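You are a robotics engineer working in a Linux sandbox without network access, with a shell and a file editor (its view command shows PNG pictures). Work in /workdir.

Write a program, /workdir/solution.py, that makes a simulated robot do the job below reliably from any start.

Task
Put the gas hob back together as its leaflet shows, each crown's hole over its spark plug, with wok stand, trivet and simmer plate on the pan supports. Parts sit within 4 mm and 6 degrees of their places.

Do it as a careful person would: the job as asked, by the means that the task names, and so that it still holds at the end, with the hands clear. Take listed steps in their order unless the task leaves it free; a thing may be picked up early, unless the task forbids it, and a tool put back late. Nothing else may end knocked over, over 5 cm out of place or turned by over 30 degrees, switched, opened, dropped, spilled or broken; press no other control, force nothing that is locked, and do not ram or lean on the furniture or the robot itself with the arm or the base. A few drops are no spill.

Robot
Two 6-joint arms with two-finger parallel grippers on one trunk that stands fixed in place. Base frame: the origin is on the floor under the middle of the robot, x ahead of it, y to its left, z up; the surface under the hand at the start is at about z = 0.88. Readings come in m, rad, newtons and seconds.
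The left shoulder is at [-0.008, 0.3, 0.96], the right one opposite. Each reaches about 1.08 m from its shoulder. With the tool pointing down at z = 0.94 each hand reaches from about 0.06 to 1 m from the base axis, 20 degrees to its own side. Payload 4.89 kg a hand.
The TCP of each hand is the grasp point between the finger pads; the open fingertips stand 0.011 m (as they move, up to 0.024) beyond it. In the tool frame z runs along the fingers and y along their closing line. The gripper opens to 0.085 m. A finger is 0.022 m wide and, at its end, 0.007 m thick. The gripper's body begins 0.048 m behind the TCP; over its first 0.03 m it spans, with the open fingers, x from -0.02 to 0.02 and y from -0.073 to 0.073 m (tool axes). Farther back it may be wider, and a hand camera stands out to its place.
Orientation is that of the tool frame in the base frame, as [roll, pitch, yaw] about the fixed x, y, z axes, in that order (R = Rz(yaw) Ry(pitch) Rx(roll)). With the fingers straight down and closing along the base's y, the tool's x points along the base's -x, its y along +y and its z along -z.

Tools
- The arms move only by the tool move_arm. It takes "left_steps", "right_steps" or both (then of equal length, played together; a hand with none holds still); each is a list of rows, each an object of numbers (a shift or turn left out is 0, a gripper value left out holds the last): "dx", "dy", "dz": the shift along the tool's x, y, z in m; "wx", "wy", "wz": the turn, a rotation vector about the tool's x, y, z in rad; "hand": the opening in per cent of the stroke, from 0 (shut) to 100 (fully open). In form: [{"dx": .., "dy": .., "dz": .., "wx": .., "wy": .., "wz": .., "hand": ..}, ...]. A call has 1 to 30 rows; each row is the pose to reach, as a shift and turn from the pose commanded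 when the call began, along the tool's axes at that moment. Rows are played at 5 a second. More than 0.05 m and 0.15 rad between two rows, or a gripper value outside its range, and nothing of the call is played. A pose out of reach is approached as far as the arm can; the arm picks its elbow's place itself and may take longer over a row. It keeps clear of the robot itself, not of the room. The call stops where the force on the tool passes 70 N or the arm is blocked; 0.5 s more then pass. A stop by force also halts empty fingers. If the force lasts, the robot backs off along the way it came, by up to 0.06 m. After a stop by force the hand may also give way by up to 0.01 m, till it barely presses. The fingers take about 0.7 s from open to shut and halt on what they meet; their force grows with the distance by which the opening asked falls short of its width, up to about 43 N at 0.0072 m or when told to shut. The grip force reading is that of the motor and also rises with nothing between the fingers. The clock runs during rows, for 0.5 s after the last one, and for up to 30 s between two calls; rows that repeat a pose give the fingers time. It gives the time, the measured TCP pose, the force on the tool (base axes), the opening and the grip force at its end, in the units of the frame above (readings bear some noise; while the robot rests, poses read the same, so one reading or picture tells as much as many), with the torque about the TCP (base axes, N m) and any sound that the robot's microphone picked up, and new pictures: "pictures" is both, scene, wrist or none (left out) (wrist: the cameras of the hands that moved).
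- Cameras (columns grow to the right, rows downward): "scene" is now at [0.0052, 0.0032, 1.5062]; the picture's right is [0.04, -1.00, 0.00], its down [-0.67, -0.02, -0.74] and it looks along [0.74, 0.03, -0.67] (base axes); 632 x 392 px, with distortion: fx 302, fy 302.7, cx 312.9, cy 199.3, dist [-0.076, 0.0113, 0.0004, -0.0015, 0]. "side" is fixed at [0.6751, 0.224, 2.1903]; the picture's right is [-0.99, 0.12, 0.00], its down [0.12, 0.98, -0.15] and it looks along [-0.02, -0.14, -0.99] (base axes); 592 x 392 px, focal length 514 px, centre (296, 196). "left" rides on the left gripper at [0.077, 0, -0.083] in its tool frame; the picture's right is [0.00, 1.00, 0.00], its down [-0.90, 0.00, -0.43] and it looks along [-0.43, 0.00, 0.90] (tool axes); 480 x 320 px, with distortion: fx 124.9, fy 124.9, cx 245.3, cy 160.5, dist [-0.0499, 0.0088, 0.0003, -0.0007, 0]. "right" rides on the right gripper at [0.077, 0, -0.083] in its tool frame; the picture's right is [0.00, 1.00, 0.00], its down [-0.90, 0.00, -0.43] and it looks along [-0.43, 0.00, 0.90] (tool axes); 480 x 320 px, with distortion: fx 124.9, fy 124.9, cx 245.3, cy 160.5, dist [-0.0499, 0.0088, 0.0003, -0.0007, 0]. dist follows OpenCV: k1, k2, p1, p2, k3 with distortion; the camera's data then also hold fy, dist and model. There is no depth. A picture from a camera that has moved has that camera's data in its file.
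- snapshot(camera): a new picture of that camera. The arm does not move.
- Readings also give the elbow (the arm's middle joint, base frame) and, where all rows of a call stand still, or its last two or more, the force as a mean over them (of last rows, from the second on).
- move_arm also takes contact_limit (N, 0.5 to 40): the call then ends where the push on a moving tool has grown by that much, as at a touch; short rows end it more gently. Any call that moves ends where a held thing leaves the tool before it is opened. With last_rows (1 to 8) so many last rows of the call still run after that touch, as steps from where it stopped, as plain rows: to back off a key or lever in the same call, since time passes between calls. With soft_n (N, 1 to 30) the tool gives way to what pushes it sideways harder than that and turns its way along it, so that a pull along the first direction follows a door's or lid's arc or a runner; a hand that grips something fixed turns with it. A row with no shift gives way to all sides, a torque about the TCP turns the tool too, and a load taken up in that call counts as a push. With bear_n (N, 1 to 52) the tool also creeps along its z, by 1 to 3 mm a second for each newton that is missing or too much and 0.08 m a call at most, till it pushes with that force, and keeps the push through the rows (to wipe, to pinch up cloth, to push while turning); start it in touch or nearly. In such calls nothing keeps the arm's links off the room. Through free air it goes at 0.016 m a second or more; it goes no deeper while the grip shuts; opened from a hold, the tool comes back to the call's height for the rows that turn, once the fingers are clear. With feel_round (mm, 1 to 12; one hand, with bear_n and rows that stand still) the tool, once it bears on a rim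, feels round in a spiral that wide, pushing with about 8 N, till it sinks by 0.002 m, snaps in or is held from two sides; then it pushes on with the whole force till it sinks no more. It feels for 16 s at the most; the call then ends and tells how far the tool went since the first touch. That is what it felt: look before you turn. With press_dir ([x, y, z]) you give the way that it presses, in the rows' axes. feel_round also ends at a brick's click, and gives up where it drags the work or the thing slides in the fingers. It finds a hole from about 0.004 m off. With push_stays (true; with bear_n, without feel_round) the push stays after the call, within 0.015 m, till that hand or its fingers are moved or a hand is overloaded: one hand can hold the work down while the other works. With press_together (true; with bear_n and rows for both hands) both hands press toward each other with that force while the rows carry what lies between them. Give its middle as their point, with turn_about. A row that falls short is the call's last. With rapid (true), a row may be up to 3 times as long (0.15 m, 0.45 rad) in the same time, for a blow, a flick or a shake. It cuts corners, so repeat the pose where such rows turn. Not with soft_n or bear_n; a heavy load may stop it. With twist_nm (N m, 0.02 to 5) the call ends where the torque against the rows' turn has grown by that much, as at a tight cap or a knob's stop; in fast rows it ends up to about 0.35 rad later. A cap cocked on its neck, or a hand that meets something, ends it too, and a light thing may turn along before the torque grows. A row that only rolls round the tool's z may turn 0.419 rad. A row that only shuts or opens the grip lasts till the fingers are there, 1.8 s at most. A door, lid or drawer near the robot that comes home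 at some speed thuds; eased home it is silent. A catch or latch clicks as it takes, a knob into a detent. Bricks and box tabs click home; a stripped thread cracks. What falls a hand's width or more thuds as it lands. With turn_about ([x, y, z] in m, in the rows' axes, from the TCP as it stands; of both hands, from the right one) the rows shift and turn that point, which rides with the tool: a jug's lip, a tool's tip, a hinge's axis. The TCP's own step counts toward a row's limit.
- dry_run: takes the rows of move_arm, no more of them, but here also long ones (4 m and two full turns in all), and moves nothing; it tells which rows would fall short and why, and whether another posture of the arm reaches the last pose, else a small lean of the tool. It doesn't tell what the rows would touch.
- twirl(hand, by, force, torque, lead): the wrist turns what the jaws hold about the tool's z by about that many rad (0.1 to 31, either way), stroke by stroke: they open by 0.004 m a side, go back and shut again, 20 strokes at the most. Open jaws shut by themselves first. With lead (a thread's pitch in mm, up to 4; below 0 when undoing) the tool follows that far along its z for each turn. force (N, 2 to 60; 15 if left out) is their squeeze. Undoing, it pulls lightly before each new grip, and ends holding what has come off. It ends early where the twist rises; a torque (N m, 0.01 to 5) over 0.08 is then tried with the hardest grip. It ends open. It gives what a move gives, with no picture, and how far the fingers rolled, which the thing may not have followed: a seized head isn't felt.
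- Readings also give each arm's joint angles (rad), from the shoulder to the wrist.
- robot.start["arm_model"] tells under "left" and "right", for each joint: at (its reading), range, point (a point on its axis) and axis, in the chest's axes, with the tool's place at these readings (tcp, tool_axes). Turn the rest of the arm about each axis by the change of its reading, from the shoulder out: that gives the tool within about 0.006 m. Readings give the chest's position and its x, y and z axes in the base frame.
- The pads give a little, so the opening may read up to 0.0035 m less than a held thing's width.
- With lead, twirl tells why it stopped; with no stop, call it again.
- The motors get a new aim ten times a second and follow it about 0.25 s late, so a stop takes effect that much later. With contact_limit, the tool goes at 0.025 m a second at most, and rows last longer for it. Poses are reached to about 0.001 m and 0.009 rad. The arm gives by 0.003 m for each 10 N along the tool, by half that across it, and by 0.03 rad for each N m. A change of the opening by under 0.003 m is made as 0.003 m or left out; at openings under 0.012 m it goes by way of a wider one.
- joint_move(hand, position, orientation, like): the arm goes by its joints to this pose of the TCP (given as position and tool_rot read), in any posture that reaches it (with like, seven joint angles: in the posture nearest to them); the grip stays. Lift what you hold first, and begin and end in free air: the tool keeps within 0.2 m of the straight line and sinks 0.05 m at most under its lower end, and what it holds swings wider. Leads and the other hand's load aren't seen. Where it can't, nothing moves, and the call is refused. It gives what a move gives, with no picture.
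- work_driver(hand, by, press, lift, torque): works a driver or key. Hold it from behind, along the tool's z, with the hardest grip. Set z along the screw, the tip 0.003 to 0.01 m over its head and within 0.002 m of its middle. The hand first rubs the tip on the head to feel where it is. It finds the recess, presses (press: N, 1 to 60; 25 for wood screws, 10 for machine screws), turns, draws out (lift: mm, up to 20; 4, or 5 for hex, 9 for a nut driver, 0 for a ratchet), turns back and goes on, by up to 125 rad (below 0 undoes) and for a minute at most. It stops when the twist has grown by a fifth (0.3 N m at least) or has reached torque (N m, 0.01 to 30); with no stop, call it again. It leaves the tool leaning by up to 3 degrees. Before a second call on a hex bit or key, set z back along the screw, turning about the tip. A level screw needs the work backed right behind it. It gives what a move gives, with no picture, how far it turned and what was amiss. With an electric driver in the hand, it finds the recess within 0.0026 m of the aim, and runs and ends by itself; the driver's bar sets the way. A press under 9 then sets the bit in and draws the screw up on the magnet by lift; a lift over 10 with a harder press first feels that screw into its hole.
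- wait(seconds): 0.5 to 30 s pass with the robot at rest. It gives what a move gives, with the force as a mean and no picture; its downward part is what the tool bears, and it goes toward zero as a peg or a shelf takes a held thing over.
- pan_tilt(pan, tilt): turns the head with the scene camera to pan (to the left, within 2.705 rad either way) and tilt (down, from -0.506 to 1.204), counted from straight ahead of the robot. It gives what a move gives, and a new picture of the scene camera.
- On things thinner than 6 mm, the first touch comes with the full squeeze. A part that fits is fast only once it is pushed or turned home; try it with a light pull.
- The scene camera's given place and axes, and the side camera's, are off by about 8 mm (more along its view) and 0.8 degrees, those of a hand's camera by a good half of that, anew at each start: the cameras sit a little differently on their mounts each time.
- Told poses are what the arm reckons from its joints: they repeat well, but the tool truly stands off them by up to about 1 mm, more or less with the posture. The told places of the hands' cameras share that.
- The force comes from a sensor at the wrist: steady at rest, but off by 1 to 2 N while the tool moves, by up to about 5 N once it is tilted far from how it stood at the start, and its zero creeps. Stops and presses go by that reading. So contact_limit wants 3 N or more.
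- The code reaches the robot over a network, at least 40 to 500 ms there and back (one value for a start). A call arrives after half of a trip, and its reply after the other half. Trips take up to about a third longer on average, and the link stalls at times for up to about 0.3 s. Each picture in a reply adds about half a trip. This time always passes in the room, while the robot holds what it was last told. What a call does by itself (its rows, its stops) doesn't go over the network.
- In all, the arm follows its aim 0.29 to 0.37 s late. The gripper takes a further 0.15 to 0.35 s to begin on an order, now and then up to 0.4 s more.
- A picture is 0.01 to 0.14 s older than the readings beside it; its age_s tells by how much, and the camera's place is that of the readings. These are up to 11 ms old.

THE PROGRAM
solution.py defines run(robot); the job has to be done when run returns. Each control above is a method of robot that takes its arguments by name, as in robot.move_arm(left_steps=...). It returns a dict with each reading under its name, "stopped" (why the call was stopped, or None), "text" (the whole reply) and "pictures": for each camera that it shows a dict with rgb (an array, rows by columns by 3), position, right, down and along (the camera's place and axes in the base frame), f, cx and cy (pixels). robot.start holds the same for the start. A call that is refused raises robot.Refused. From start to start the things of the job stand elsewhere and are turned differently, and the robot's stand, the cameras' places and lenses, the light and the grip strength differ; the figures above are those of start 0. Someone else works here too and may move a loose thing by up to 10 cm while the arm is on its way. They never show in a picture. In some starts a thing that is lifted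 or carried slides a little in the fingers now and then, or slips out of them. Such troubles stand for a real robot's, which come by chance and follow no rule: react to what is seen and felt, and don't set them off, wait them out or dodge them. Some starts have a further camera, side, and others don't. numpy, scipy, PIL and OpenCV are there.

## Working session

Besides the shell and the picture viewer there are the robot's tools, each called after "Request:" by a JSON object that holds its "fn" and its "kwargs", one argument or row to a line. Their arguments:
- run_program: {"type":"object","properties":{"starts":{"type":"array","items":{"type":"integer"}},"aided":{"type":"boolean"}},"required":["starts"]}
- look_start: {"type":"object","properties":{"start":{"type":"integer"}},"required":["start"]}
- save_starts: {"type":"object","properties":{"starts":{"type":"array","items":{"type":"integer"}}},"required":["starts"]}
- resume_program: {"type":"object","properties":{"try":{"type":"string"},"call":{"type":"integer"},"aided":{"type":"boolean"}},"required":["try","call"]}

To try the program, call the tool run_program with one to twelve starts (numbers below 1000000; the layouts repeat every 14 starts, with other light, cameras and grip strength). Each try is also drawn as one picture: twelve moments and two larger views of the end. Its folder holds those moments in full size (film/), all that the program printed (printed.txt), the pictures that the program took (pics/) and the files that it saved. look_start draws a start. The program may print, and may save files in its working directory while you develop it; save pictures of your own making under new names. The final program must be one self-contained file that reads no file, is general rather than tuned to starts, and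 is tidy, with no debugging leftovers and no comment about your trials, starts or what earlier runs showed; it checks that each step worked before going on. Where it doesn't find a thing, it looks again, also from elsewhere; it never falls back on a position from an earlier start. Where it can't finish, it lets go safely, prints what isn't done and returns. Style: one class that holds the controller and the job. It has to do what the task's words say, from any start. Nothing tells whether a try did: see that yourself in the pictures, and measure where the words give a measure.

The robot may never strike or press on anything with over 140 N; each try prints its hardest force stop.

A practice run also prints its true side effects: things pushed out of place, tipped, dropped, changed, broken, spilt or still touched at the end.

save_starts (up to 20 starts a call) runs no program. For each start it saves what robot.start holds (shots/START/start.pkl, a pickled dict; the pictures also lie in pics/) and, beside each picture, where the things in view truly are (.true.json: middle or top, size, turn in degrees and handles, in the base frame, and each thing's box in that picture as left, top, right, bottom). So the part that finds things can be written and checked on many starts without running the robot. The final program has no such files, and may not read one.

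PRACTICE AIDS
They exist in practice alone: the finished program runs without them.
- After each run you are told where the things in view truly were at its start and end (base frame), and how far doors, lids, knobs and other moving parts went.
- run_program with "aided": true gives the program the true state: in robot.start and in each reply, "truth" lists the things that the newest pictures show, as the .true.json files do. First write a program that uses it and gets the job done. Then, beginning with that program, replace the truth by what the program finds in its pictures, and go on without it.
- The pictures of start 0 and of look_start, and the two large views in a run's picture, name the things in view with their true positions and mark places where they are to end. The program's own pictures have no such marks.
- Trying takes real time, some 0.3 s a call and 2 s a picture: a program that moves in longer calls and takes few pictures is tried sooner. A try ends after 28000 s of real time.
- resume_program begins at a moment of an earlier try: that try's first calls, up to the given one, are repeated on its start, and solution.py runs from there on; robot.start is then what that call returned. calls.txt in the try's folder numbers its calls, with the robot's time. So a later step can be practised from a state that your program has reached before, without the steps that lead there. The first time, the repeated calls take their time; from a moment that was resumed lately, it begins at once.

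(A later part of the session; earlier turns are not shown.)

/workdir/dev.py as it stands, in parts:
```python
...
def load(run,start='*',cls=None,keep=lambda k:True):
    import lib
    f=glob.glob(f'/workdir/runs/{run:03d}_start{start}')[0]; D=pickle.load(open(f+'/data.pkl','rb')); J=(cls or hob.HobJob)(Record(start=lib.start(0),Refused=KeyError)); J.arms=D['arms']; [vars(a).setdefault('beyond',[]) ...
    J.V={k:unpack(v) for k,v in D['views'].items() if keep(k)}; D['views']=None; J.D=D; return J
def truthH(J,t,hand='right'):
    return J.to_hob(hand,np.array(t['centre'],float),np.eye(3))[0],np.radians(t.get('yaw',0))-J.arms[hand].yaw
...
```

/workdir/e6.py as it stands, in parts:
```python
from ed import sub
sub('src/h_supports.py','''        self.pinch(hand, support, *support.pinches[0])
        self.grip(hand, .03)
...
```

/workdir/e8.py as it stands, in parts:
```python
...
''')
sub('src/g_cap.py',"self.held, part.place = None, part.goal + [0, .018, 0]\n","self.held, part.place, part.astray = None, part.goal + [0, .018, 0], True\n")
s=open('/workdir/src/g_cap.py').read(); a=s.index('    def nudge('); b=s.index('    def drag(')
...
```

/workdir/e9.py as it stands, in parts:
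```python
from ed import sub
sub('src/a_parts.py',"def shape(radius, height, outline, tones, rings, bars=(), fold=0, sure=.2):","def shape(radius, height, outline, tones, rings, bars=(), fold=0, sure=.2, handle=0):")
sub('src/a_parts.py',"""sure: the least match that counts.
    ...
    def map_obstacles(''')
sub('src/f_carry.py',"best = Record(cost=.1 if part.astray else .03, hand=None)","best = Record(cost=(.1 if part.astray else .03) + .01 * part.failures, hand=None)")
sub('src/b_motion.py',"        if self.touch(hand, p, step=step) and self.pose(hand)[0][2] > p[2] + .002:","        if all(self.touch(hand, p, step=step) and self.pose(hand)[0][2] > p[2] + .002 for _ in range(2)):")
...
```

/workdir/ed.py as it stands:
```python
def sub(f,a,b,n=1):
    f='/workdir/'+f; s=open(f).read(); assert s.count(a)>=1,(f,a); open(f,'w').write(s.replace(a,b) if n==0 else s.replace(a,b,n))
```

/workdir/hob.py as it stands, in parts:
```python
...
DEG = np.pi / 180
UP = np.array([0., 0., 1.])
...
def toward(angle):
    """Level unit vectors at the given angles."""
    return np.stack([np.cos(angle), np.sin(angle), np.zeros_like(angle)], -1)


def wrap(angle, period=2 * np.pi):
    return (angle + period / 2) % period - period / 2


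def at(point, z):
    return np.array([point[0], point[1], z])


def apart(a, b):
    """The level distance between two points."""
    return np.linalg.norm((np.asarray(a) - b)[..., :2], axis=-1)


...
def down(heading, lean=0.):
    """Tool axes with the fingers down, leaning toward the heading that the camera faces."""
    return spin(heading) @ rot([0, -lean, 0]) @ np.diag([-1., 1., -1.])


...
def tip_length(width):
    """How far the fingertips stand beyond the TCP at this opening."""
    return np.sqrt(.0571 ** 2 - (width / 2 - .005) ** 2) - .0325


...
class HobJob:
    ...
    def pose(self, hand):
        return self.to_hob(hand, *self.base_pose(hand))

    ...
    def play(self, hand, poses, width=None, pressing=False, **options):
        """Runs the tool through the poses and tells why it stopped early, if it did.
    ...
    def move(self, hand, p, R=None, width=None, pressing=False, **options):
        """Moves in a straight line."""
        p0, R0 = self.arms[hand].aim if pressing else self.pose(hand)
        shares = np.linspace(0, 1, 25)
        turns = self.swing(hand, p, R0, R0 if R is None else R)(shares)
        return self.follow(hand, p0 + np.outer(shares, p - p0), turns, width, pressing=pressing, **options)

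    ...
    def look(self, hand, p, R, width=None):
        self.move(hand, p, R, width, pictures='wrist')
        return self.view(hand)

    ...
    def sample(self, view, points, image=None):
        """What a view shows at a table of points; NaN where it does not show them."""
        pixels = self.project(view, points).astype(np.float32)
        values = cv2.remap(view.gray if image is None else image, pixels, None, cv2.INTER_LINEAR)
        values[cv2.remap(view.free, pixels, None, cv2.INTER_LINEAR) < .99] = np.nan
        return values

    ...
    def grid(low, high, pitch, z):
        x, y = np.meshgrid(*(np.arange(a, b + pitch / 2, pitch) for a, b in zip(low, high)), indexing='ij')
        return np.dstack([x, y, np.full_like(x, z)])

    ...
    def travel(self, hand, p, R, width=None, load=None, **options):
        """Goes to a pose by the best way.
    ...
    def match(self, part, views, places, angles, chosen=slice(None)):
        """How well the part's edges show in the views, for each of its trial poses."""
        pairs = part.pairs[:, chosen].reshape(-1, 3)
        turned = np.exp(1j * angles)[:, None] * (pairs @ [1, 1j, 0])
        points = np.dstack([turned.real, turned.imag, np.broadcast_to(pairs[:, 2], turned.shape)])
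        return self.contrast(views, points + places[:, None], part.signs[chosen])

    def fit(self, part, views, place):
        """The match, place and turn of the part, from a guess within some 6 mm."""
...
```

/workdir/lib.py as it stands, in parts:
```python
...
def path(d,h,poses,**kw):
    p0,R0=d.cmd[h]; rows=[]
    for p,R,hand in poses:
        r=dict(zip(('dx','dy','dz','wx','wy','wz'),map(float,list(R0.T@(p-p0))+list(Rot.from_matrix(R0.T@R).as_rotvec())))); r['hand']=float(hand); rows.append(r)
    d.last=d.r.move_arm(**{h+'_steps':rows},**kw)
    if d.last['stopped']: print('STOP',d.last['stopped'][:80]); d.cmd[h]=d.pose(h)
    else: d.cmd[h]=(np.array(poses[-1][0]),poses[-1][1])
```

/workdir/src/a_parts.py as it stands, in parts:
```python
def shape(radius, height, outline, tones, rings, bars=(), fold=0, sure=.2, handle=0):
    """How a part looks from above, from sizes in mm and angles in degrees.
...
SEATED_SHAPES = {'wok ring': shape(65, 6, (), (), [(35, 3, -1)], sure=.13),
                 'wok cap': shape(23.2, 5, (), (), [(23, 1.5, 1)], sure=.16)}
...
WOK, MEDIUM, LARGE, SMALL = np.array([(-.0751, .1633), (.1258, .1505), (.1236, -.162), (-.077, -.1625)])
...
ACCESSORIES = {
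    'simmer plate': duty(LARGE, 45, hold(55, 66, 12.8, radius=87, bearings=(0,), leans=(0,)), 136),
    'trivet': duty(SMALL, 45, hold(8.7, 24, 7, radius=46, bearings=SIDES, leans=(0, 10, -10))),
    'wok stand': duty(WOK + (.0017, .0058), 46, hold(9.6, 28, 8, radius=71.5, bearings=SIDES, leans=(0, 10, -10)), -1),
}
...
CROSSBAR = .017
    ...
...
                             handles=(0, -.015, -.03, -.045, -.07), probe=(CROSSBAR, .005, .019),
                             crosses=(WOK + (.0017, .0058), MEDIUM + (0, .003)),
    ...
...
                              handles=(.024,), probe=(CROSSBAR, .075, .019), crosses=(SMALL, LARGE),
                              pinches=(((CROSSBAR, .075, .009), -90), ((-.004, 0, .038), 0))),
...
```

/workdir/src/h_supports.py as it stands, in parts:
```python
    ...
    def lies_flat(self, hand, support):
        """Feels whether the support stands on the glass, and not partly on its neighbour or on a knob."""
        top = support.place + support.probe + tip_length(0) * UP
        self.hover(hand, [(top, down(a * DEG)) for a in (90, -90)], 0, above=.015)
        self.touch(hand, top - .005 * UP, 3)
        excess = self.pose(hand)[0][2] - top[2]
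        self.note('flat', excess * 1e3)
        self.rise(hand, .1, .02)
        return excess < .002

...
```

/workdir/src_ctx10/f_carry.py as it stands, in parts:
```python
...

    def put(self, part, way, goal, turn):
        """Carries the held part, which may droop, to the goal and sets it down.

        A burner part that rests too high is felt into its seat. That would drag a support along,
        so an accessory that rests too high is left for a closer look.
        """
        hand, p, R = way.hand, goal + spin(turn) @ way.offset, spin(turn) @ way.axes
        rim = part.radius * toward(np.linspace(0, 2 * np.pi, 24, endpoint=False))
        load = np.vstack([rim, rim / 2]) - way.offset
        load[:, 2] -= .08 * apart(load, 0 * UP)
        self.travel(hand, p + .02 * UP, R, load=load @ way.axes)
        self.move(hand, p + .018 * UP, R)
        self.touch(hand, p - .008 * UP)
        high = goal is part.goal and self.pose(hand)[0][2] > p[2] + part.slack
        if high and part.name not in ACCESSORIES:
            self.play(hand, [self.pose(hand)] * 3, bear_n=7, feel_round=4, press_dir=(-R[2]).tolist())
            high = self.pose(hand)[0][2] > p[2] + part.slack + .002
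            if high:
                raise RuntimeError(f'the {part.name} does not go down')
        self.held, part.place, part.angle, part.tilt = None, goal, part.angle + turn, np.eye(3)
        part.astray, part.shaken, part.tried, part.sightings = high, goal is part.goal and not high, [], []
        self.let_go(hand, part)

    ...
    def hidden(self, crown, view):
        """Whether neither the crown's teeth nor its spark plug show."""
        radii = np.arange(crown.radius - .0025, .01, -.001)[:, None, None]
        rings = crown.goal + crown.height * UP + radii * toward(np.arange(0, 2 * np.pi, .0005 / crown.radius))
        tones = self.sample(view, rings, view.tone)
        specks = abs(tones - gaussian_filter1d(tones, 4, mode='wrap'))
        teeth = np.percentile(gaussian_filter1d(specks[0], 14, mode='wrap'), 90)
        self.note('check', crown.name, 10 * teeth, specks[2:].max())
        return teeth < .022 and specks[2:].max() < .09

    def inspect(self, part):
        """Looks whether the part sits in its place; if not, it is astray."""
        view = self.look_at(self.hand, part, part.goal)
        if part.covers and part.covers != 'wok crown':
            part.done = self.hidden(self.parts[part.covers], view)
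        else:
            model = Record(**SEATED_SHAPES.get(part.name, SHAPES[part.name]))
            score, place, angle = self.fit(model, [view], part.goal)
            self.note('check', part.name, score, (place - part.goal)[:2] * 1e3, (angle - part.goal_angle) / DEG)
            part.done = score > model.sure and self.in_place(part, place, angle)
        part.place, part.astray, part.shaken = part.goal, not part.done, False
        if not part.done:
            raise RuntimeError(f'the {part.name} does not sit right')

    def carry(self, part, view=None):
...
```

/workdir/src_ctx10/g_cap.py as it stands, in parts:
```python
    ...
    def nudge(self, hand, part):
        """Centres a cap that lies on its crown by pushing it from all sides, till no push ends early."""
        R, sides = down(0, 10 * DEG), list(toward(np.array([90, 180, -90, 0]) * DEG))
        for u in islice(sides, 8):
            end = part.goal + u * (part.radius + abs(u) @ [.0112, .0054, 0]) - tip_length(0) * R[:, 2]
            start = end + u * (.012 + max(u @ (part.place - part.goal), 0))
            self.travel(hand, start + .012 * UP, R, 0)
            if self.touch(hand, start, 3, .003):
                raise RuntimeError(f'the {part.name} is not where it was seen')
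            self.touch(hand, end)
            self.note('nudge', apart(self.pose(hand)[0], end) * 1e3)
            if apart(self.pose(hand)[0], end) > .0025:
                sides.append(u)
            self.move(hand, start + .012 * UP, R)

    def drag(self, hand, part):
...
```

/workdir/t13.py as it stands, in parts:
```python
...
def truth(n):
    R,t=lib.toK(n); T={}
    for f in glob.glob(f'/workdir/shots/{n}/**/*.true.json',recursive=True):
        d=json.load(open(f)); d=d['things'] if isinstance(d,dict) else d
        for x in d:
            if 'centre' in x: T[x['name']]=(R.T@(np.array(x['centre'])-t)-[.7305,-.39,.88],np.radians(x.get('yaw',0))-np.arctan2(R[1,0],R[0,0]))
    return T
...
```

```bash
cd /workdir && python - <<'E'
from ed import sub
sub('src/g_cap.py','''            end = part.goal + u * (part.radius + abs(u) @ [.0112, .0054, 0]) - tip_length(0) * R[:, 2]
            start = end + u * (.012 + max(u @ (part.place - part.goal), 0))
            self.travel(hand, start + .012 * UP, R, 0)
''','''            end = part.goal + u * (part.radius + abs(u) @ [.011, .0064, 0]) - (tip_length(0) - .006) * R[:, 2]
            start = end + u * (.012 + max(u @ (part.place - part.goal), 0))
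            self.travel(hand, start + .018 * UP, R, 0)
''')
sub('src/g_cap.py','''            self.move(hand, start + .012 * UP, R)
''','''            self.move(hand, start, R)
''')
sub('src/f_carry.py','''        return teeth < .022 and''','''        return teeth < .015 and''')
sub('src/f_carry.py','''    def put(self, part, way, goal, turn):
        """Carries the held part, which may droop, to the goal and sets it down.

        A burner part that rests too high is felt into its seat. That would drag a support along,
        so an accessory that rests too high is left for a closer look.
        """
''','''    def rub_in(self, hand, z):
        """Rubs a part to and fro on the lip of its seat till it sinks under z; circles would turn its crown."""
        p, R = self.pose(hand)
        for k, reach in enumerate((.0015, .0025)):
            if self.pose(hand)[0][2] > z:
                star = reach * toward(np.repeat(np.arange(9) * 135 + 20 * k, 3) * DEG)
                self.play(hand, [(p + shift - .002 * UP, R) for shift in (*star, 0, 0)], pressing=k > 0)

    def put(self, part, way, goal, turn):
        """Carries the held part, which may droop, to the goal and sets it down.

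        A burner part that rests too high is worked into its seat. That would drag a support along,
        so an accessory that rests too high is left for a closer look.
        """
''')
sub('src/f_carry.py','''        if high and part.name not in ACCESSORIES:
            self.play(hand, [self.pose(hand)] * 3, bear_n=7, feel_round=4, press_dir=(-R[2]).tolist())
''','''        if high and part.name not in ACCESSORIES:
            if part.covers == 'wok crown':
                self.rub_in(hand, p[2] + part.slack)
            else:
                self.play(hand, [self.pose(hand)] * 3, bear_n=7, feel_round=4, press_dir=(-R[2]).tolist())
''')
sub('src/f_carry.py','''        part.place, part.astray, part.shaken = part.goal, not part.done, False
''','''        part.place, part.astray, part.shaken = part.goal, not part.done, False
        if part.after:
            self.parts[part.after].shaken = self.parts[part.after].done
''')
sub('src/a_parts.py',"(CROSSBAR, .005, .019)","(CROSSBAR, .005, .0175)")
sub('src/a_parts.py',"(CROSSBAR, .075, .019)","(CROSSBAR, .075, .0175)")
sub('src/h_supports.py',"excess < .002","excess < .0025")
E
python build.py; cat > t82.py <<'E'
"ring check in the views of the seated wok cap"
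from dev import *
ims=[];o=[]
for d in sorted(glob.glob('runs/04[89]_start*')+glob.glob('runs/050*')):
    run,st=int(d[5:8]),int(d.split('start')[1])
    if not os.path.exists(d+'/data.pkl'): continue
    J=load(run,st,keep=lambda k:'wok cap inspect' in k)
    for v in list(J.V.values())[-1:]:
        P=J.parts['wok ring']; s,p,a=J.fit(Record(**SEATED_SHAPES['wok ring']),[v],P.goal); t=v.truth.get('wok burner ring')
        c=v.truth.get('wok burner crown')
        M=Record(**shape(62,22,(),(),[],[(a,26,33,16,8,-1) for a in (80,200,320)],3))
        A=np.arange(-107,-67,.5)*DEG; sc=J.match(M,[v],np.tile(at(p,.013),(len(A),1)),A)
        o.append(f"{st} s{s:.2f} e{apart(p,truthH(J,t,v.hand)[0])*1e3:.1f} a{A[sc.argmax()]/DEG:.0f}/{wrap(truthH(J,c,v.hand)[1]+87*DEG,120*DEG)/DEG-87:.0f} m{sc.max():.2f}")
        ims.append(np.nan_to_num(J.sample(v,J.grid(WOK-.05,WOK+.05,.0005,.03),v.rgb))[:200,:200])
print('; '.join(o))
cv2.imwrite('v/a.png',(255*(np.vstack([np.hstack(ims[-7:]),np.hstack(ims[-14:-7])])/255)**.6).astype(np.uint8)[...,::-1])
E
python t82.py
```

```text
140 s0.21 e9.2 a-68/-83 m0.07; 141 s0.24 e0.4 a-88/-89 m0.18; 142 s0.18 e0.5 a-88/-89 m0.19; 144 s0.13 e0.4 a-84/-85 m0.17; 145 s0.29 e0.5 a-90/-90 m0.26; 148 s0.22 e0.5 a-89/-89 m0.23; 149 s0.21 e0.3 a-90/-90 m0.25; 150 s0.17 e1.1 a-90/-90 m0.17; 153 s0.14 e0.7 a-88/-87 m0.16; 143 s0.22 e0.6 a-88/-88 m0.23; 147 s0.24 e0.0 a-86/-86 m0.25; 155 s0.27 e0.5 a-88/-89 m0.24; 156 s0.17 e1.2 a-90/-90 m0.21; 158 s0.14 e0.6 a-87/-87 m0.13; 160 s0.23 e0.6 a-88/-87 m0.23; 161 s0.21 e0.5 a-90/-91 m0.20; 165 s0.22 e1.6 a-84/-84 m0.22; 166 s0.27 e0.8 a-88/-89 m0.19; 180 s0.32 e0.7 a-90/-89 m0.27; 147 s0.24 e0.5 a-88/-88 m0.26; 155 s0.14 e18.8 a-82/-80 m0.07; 180 s0.29 e0.7 a-88/-88 m0.24; 182 s0.18 e0.6 a-88/-87 m0.20; 183 s0.24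 e0.4 a-88/-88 m0.25; 184 s0.15 e1.0 a-87/-87 m0.14; 187 s0.28 e1.0 a-88/-89 m0.20; 188 s0.28 e0.4 a-90/-90 m0.28; 191 s0.25 e0.2 a-83/-83 m0.28; 192 s0.26 e0.1 a-90/-90 m0.25
```

View /workdir/v/a.png

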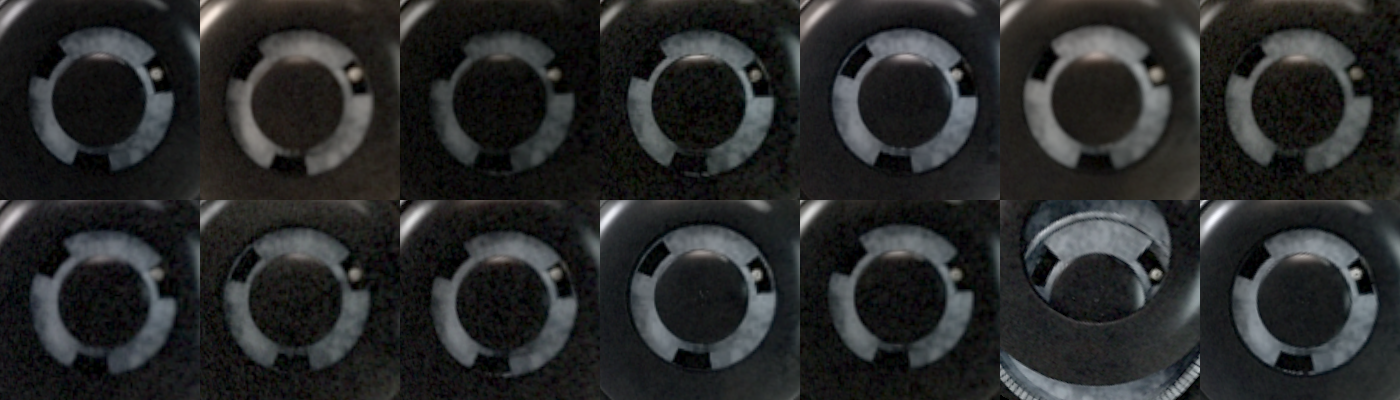

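```bash
cd /workdir && ls && wc -l src/*.py hob.py && grep -n "sure" src/a_parts.py | head -30
```

```text
__pycache__
build.py
cal.py
cand.py
dev.py
devjob.py
devrun.py
dropjob.py
ds.py
e1.py
e10.py
e2.py
e3.py
e4.py
e5.py
e6.py
e7.py
e8.py
e9.py
ed.py
final.py
hob.py
hob_old.py
hunts_acc.pkl
judge.py
lay.py
leaf_fit.pkl
leaf_top.npy
lib.py
m0right.npy
mock.py
mont.py
pics
rep.py
rep2.py
runs
shots
slides.py
solution.py
src
src_ctx10
src_ctx5
src_ctx6
src_ctx7
src_ctx8
src_ctx9
start0
sv
t1.py
t10.py
t11.py
t12.py
t13.py
t14.py
t15.py
t16.py
t2.py
t3.py
t4.py
t40.py
t41.py
t42.py
t43.py
t44.py
t45.py
t46.py
t47.py
t48.py
t49.py
t5.py
t50.py
t51.py
t52.py
t53.py
t54.py
t55.py
t56.py
t57.py
t58.py
t6.py
t60.py
t61.py
t62.py
t63.py
t64.py
t7.py
t70.py
t71.py
t72.py
t73.py
t74.py
t75.py
t76.py
t77.py
t78.py
t79.py
t8.py
t80.py
t81.py
t82.py
t9.py
tab.py
v
wedgejob.py
   101 src/a_head.py
   145 src/a_parts.py
   179 src/b_motion.py
   186 src/c_camera.py
   235 src/d_room.py
   141 src/e_find.py
   302 src/f_carry.py
   114 src/g_cap.py
   151 src/h_supports.py
   101 src/i_job.py
  1655 hob.py
  3310 total
2:def shape(radius, height, outline, tones, rings, bars=(), fold=0, sure=.2, handle=0):
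9:    fold: in how many turns it is the same, 0 if it is round. sure: the least match that counts.
23:                marks=marks, fold=fold, sure=sure, handle=handle / 1e3)
27:    return shape(radius, 5, (z + .5, radius - .7), [(0, radius - 4, 0, .2)], [(radius - .25, z, sign)], sure=.38)
39:                      [(64.7, 1.5, 1), (32.8, 3, -1)], sure=.33),
65:SEATED_SHAPES = {'wok ring': shape(65, 6, (), (), [(35, 3, -1)], sure=.13),
66:                 'wok cap': shape(23.2, 5, (), (), [(23, 1.5, 1)], sure=.16)}
```

```bash
cd /workdir && cat src/a_head.py src/a_parts.py
```

```text
"""Puts the gas hob back together: crowns, caps, pan supports, then the accessories.

Places are given in the hob's frame: the origin is on the counter under the middle of the
glass, x points to the back, y to the left and z up. Lengths are in m, angles in rad.
"""
from contextlib import suppress
from itertools import islice, product
from types import SimpleNamespace as Record

import cv2
import numpy as np
from scipy.interpolate import interp1d
from scipy.ndimage import distance_transform_edt, gaussian_filter1d, map_coordinates, maximum_filter
from scipy.optimize import least_squares
from scipy.signal import fftconvolve
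from scipy.sparse import diags
from scipy.sparse.csgraph import dijkstra
from scipy.spatial.transform import Rotation, Slerp

DEG = np.pi / 180
UP = np.array([0., 0., 1.])
HANDS = ('right', 'left')

# The robot.
COUNTER = .88
STROKE = .085
CAMERA_AT = np.array([.077, 0, -.083])
CAMERA_AXES = Rotation.from_matrix([[0, -.9027, -.4303], [1, 0, 0], [0, -.4303, .9027]]).as_matrix()
NECK = np.array([0, 0, 1.36])
PARK = {'right': (.35, -.6, 1.12), 'left': (.35, .62, 1.3)}

# The hob.
GLASS = np.array([.232, .288, .005])
CALIBRATION = ((.03, -.02, .17, -150, 0), (.08, .0, .26, -90, 0), (.0, -.06, .17, -45, 15),
               (.0, -.04, .17, 0, 0), (.15, -.15, .3, 0, -20), (.03, -.08, .24, 45, 15),
               (.07, -.04, .17, 90, 0), (.1, -.03, .22, 135, -10))
SURVEY = ((-.13, .42), (-.33, .42), (-.33, .65), (-.1, .68), (.13, .62), (.15, .42))
MAP_LOW, MAP_HIGH, MAP_PITCH = np.array([-.7, -.45]), np.array([.65, 1.1]), .003
TALL = .3
# The wall behind the counter, and how far the utensils that hang on it may stand out.
WALL, HANGING = .34, .07


def rot(vector):
    return cv2.Rodrigues(np.array(vector, float))[0]


def rotvec(matrix):
    return Rotation.from_matrix(matrix).as_rotvec()


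def spin(angle):
    return rot([0, 0, angle])


def toward(angle):
    """Level unit vectors at the given angles."""
    return np.stack([np.cos(angle), np.sin(angle), np.zeros_like(angle)], -1)


def wrap(angle, period=2 * np.pi):
    return (angle + period / 2) % period - period / 2


def at(point, z):
    return np.array([point[0], point[1], z])


def apart(a, b):
    """The level distance between two points."""
    return np.linalg.norm((np.asarray(a) - b)[..., :2], axis=-1)


def grounded(point):
    """The point of the glass or the counter that lies under a point."""
    return at(point, GLASS[2] * (abs(point[:2]) < GLASS[:2]).all())


def down(heading, lean=0.):
    """Tool axes with the fingers down, leaning toward the heading that the camera faces."""
    return spin(heading) @ rot([0, -lean, 0]) @ np.diag([-1., 1., -1.])


def rolled(angle):
    """Tool axes with the camera at the back and the fingers swung from straight down to the right."""
    return rot([-angle, 0, 0]) @ down(0)


def tip_length(width):
    """How far the fingertips stand beyond the TCP at this opening."""
    return np.sqrt(.0571 ** 2 - (width / 2 - .005) ** 2) - .0325


def hand_boxes(width):
    """Low and high corners of the hand's left half in tool axes: pad, link, knuckle, body."""
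    half, tip = width / 2, tip_length(width)
    return np.array([[(-.011, half, tip - .038), (.011, half + .007, tip)],
                     [(-.014, half - .002, tip - .062), (.014, half + .024, tip - .036)],
                     [(-.02, .7 * half, -.1), (.02, .058 + .35 * half, tip - .06)],
                     [(-.035, 0, -.24), (.035, .04, -.062)]])


def shape(radius, height, outline, tones, rings, bars=(), fold=0, sure=.2, handle=0):
    """How a part looks from above, from sizes in mm and angles in degrees.

    outline: the height and the radii of the circles by which it is spotted from afar.
    tones: bands as (inner radius, outer radius, darkest, lightest), the counter's tone being 1.
    rings: round edges as (radius, height, sign); the sign is 1 where it gets lighter outward.
    bars: radial marks that tell its turn, as (angle, from, to, height, half width, sign).
    fold: in how many turns it is the same, 0 if it is round. sure: the least match that counts.
    handle: how far out the middle of its handle lies, if it has one.
    """
    edges = []
    for r, z, sign in rings:
        edges += [(u * r + z * UP, u, sign, False)
                  for u in toward(np.linspace(0, 2 * np.pi, int(12 + 1.2 * r), endpoint=False))]
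    for angle, inner, outer, z, half, sign in bars:
        u, across = toward(np.array([angle, angle + 90]) * DEG)
        edges += [(u * r + z * UP + side * half * across, side * across, -sign, True)
                  for r in np.linspace(inner, outer, 10) for side in (1, -1)]
    points, outward, signs, marks = map(np.array, zip(*edges))
    return dict(radius=radius / 1e3, height=height / 1e3, outline=np.array(outline) / 1e3, tones=tones,
                pairs=np.stack([points - .9 * outward, points + .9 * outward]) / 1e3, signs=signs,
                marks=marks, fold=fold, sure=sure, handle=handle / 1e3)


def cap_shape(radius, z=1.5, sign=1):
    return shape(radius, 5, (z + .5, radius - .7), [(0, radius - 4, 0, .2)], [(radius - .25, z, sign)], sure=.38)


def crown_marks(angle, inner, outer, z, half, rib_inner, rib_half):
    """The boxed hole for the spark plug, and the two ribs at a third of a turn from it."""
    return [(angle, inner, outer, z, .8, 1), (-angle, inner, outer, z, .8, 1), (0, outer - 7, outer, z, half, -1),
            (120, rib_inner, rib_inner + 6.5, z, rib_half, 1), (-120, rib_inner, rib_inner + 6.5, z, rib_half, 1)]


DIAGONALS = (45, 135, 225, 315)
SHAPES = {
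    'wok ring': shape(65, 6, (2, 64, 33.3), [(0, 28, .75, 2), (38, 60, 0, .2)],
                      [(64.7, 1.5, 1), (32.8, 3, -1)], sure=.33),
    'large cap': cap_shape(49.5),
    'medium cap': cap_shape(37),
    'small cap': cap_shape(26.5),
    'wok cap': cap_shape(23.2),
    'small crown': shape(23.5, 20, (14, 23.2), [(0, 4, 0, .36), (7, 19, .3, .6)],
                         [(4.5, 17.5, 1), (14, 16, -1), (18, 19.5, 1), (23.5, 16, 0)],
                         crown_marks(15, 11, 21, 19, 3.5, 13, 1.4), 1),
    'medium crown': shape(32.5, 18, (14, 32), [(0, 4, 0, .36), (8, 28, .3, .6)],
                          [(5.5, 15.5, 1), (24.5, 15, -1), (27, 17.5, 1), (32, 14.5, 0)],
                          crown_marks(12, 17, 30, 17.2, 4.5, 22, 1.6), 1),
    'large crown': shape(44.5, 17.4, (14, 44), [(0, 4, 0, .36), (10, 40, .3, .6)],
                         [(7.5, 16, 1), (36.5, 13, -1), (39, 17.5, 1), (44.5, 13.5, 0)],
                         crown_marks(8, 28, 42, 17.2, 4.2, 34, 1.8), 1),
    'wok crown': shape(62, 22, (14, 61.5), [(0, 57, .35, .65)],
                       [(4.5, 17, 1), (16.5, 22, 1), (40.5, 20, 1), (56.5, 22, 1), (61.5, 18.5, 0)],
                       [(a, 28, 38, 16, 9.3, -1) for a in (80, 200, 320)], 3),
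    'trivet': shape(50.5, 16, (14, 50), [(0, 12, .6, 2), (44, 49, 0, .45)], [(50, 14, 0)],
                    [(a, 14, 40, 15, 2.6, 0) for a in DIAGONALS], 4, .28),
    'simmer plate': shape(70, 12, (11, 69.3), [(0, 55, .7, 1.05), (55, 66, .7, 1.05)],
                          [(r + side, 12, side) for r in (20, 35, 50) for side in (-1, 1)] + [(69.3, 11, 0)],
                          [(0, 62, 112, 19, 8.3, 0)], 1, .09, 87),
    'wok stand': shape(76.5, 42, (22, 68.5, 76.7), [(0, 40, .7, 2), (60, 68, .45, .9), (82, 90, .7, 2)],
                       [(68.5, 23.5, 1), (76.7, 22, 0)],
                       [(a, *prong, 2.5, 0) for a in DIAGONALS for prong in ((70, 78, 40), (60, 68, 29))], 4, .17),
}
SEATED_SHAPES = {'wok ring': shape(65, 6, (), (), [(35, 3, -1)], sure=.13),
                 'wok cap': shape(23.2, 5, (), (), [(23, 1.5, 1)], sure=.16)}
# For parts that may lie anywhere: against the black glass, black ones may show lighter as well as darker.
DIM_SHAPES = {'wok ring': shape(65, 6, (4, 64.5, 34.5), [(38, 60, 0, .2)], [(64.7, 3.5, 0), (34.5, 4.5, 0)]),
              'simmer plate': {**SHAPES['simmer plate'], 'tones': [(0, 55, .3, 2)]},
              **{name: cap_shape(1e3 * SHAPES[name]['radius'], 3.5, 0) for name in SHAPES if 'cap' in name}}


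def hold(width, opening, tip, squeeze=0, release=None, radius=0, bearings=range(0, 360, 10),
         leans=(0, 8, -8, 15, -15, 22, -22), inset=4, wedge=0):
    """How a part is gripped, from sizes in mm and angles in degrees.

    The fingers close along a radius, on the point at that radius and one of the bearings, with
    their low corner at the height tip and that point inset from the corner. A part too wide for
    them is wedged between the open fingers by pushing that much deeper, and squeezed out again.
    """
    corners = []
    for bearing, side, lean in product(bearings, (90, -90) if radius else (90,), leans):
        R = down((bearing + side) * DEG, lean * DEG)
        corner = np.array([11 * np.sign(lean), 0, 1e3 * tip_length(width / 1e3)])
        middle = corner - [inset * np.sign(lean), 0, 0]
        corners.append((3e-5 * abs(lean), at(radius * toward(bearing * DEG) - R @ middle, tip - R[2] @ corner) / 1e3, R))
    return Record(width=width / 1e3, opening=opening / 1e3, squeeze=squeeze / 1e3, tip=tip / 1e3,
                  release=(release or opening) / 1e3, wedge=wedge / 1e3, poses=corners)


def duty(burner, seat, hold, angle=0, slack=2, after=None, covers=None):
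    """Where a part belongs: over which point, at what height (mm) and turn (degrees).

    slack: how much higher it may come to rest. after: what has to be in place first. covers: its crown.
    """
    return dict(goal=at(burner, seat / 1e3), goal_angle=angle * DEG, hold=hold, slack=slack / 1e3,
                after=after, covers=covers)


WOK, MEDIUM, LARGE, SMALL = np.array([(-.0751, .1633), (.1258, .1505), (.1236, -.162), (-.077, -.1625)])
# What stands on the glass, as middle, radius and top: dishes, cups, thermocouples, spark plugs and knobs.
FIXTURES = [(WOK, .085, .013), (MEDIUM, .056, .009), (LARGE, .066, .009), (SMALL, .056, .009),
            (WOK, .048, .016), (MEDIUM, .02, .016), (LARGE, .024, .016), (SMALL, .016, .016),
            (MEDIUM + (.025, -.028), .006, .026), (LARGE + (.034, -.033), .006, .026),
            (SMALL + (.021, -.018), .006, .026), (WOK + (-.012, .029), .004, .026),
            (MEDIUM + (.023, -.012), .004, .026), (LARGE + (.035, -.013), .004, .026),
            (SMALL + (.017, -.005), .004, .026)] + [((-.2, -.06 * k), .02, .025) for k in range(4)]
SIDES = [side + shift for side in (0, 90, 180, 270) for shift in (-8, 0, 8)]
CROWNS = {
    'small crown': duty(SMALL, 7, hold(47.7, 57, 9), -15.6),
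    'medium crown': duty(MEDIUM, 11, hold(64.8, 74, 8), -28),
    'large crown': duty(LARGE, 11, hold(85, 85, 14, release=78, leans=(10, -10, 16, -16), inset=13, wedge=23), -21),
    'wok crown': duty(WOK, 13, hold(40, 52, 16, leans=(0, 8, -8)), -87),
}
CAPS = {
    'small cap': duty(SMALL, 26, hold(53.1, 60, .5, 49), slack=1.2, covers='small crown'),
    'medium cap': duty(MEDIUM, 28, hold(74.1, 81, .5, 70), slack=1.2, covers='medium crown'),
    'wok ring': duty(WOK, 33, hold(32.4, 42, .5, 24, 38, radius=49.5, leans=(0,)), slack=1.2,
                     covers='wok crown'),
    'wok cap': duty(WOK, 33, hold(46.5, 53.5, .5, 42.5, 50, leans=(0,)), slack=1.2,
                    covers='wok crown', after='wok ring'),
}
LARGE_CAP = {'large cap': duty(LARGE, 28, hold(4.5, 28, 0, bearings=()), covers='large crown')}
ACCESSORIES = {
    'simmer plate': duty(LARGE, 45, hold(55, 66, 12.8, radius=87, bearings=(0,), leans=(0,)), 136),
    'trivet': duty(SMALL, 45, hold(8.7, 24, 7, radius=46, bearings=SIDES, leans=(0, 10, -10))),
    'wok stand': duty(WOK + (.0017, .0058), 46, hold(9.6, 28, 8, radius=71.5, bearings=SIDES, leans=(0, 10, -10)), -1),
}
DUTIES = {**CROWNS, **CAPS, **LARGE_CAP, **ACCESSORIES}

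# The pan supports: half their length and width between the bars' middles, and where they belong.
# handles: where the top bar is free to be gripped. crosses: where its raised fingers point. pinches: two
# bars that cross, each as a point for the fingertips and the hand's heading, the second by the centre of mass.
# probe: a free point on top of the crossbar.
FRAME = np.array([.1975, .134])
CROSSBAR = .017
SUPPORTS = {
    'left pan support': dict(goal=np.array([.0245, .1212, 0]), goal_angle=-.5 * DEG, bears=('wok stand',),
                             handles=(0, -.015, -.03, -.045, -.07), probe=(CROSSBAR, .005, .0175),
                             crosses=(WOK + (.0017, .0058), MEDIUM + (0, .003)),
                             pinches=(((.048, .035, .039), 0), ((CROSSBAR, .005, .009), -90))),
    'right pan support': dict(goal=np.array([.024, -.1623, 0]), goal_angle=0., bears=('trivet', 'simmer plate'),
                              handles=(.024,), probe=(CROSSBAR, .075, .0175), crosses=(SMALL, LARGE),
                              pinches=(((CROSSBAR, .075, .009), -90), ((-.004, 0, .038), 0))),
}
```

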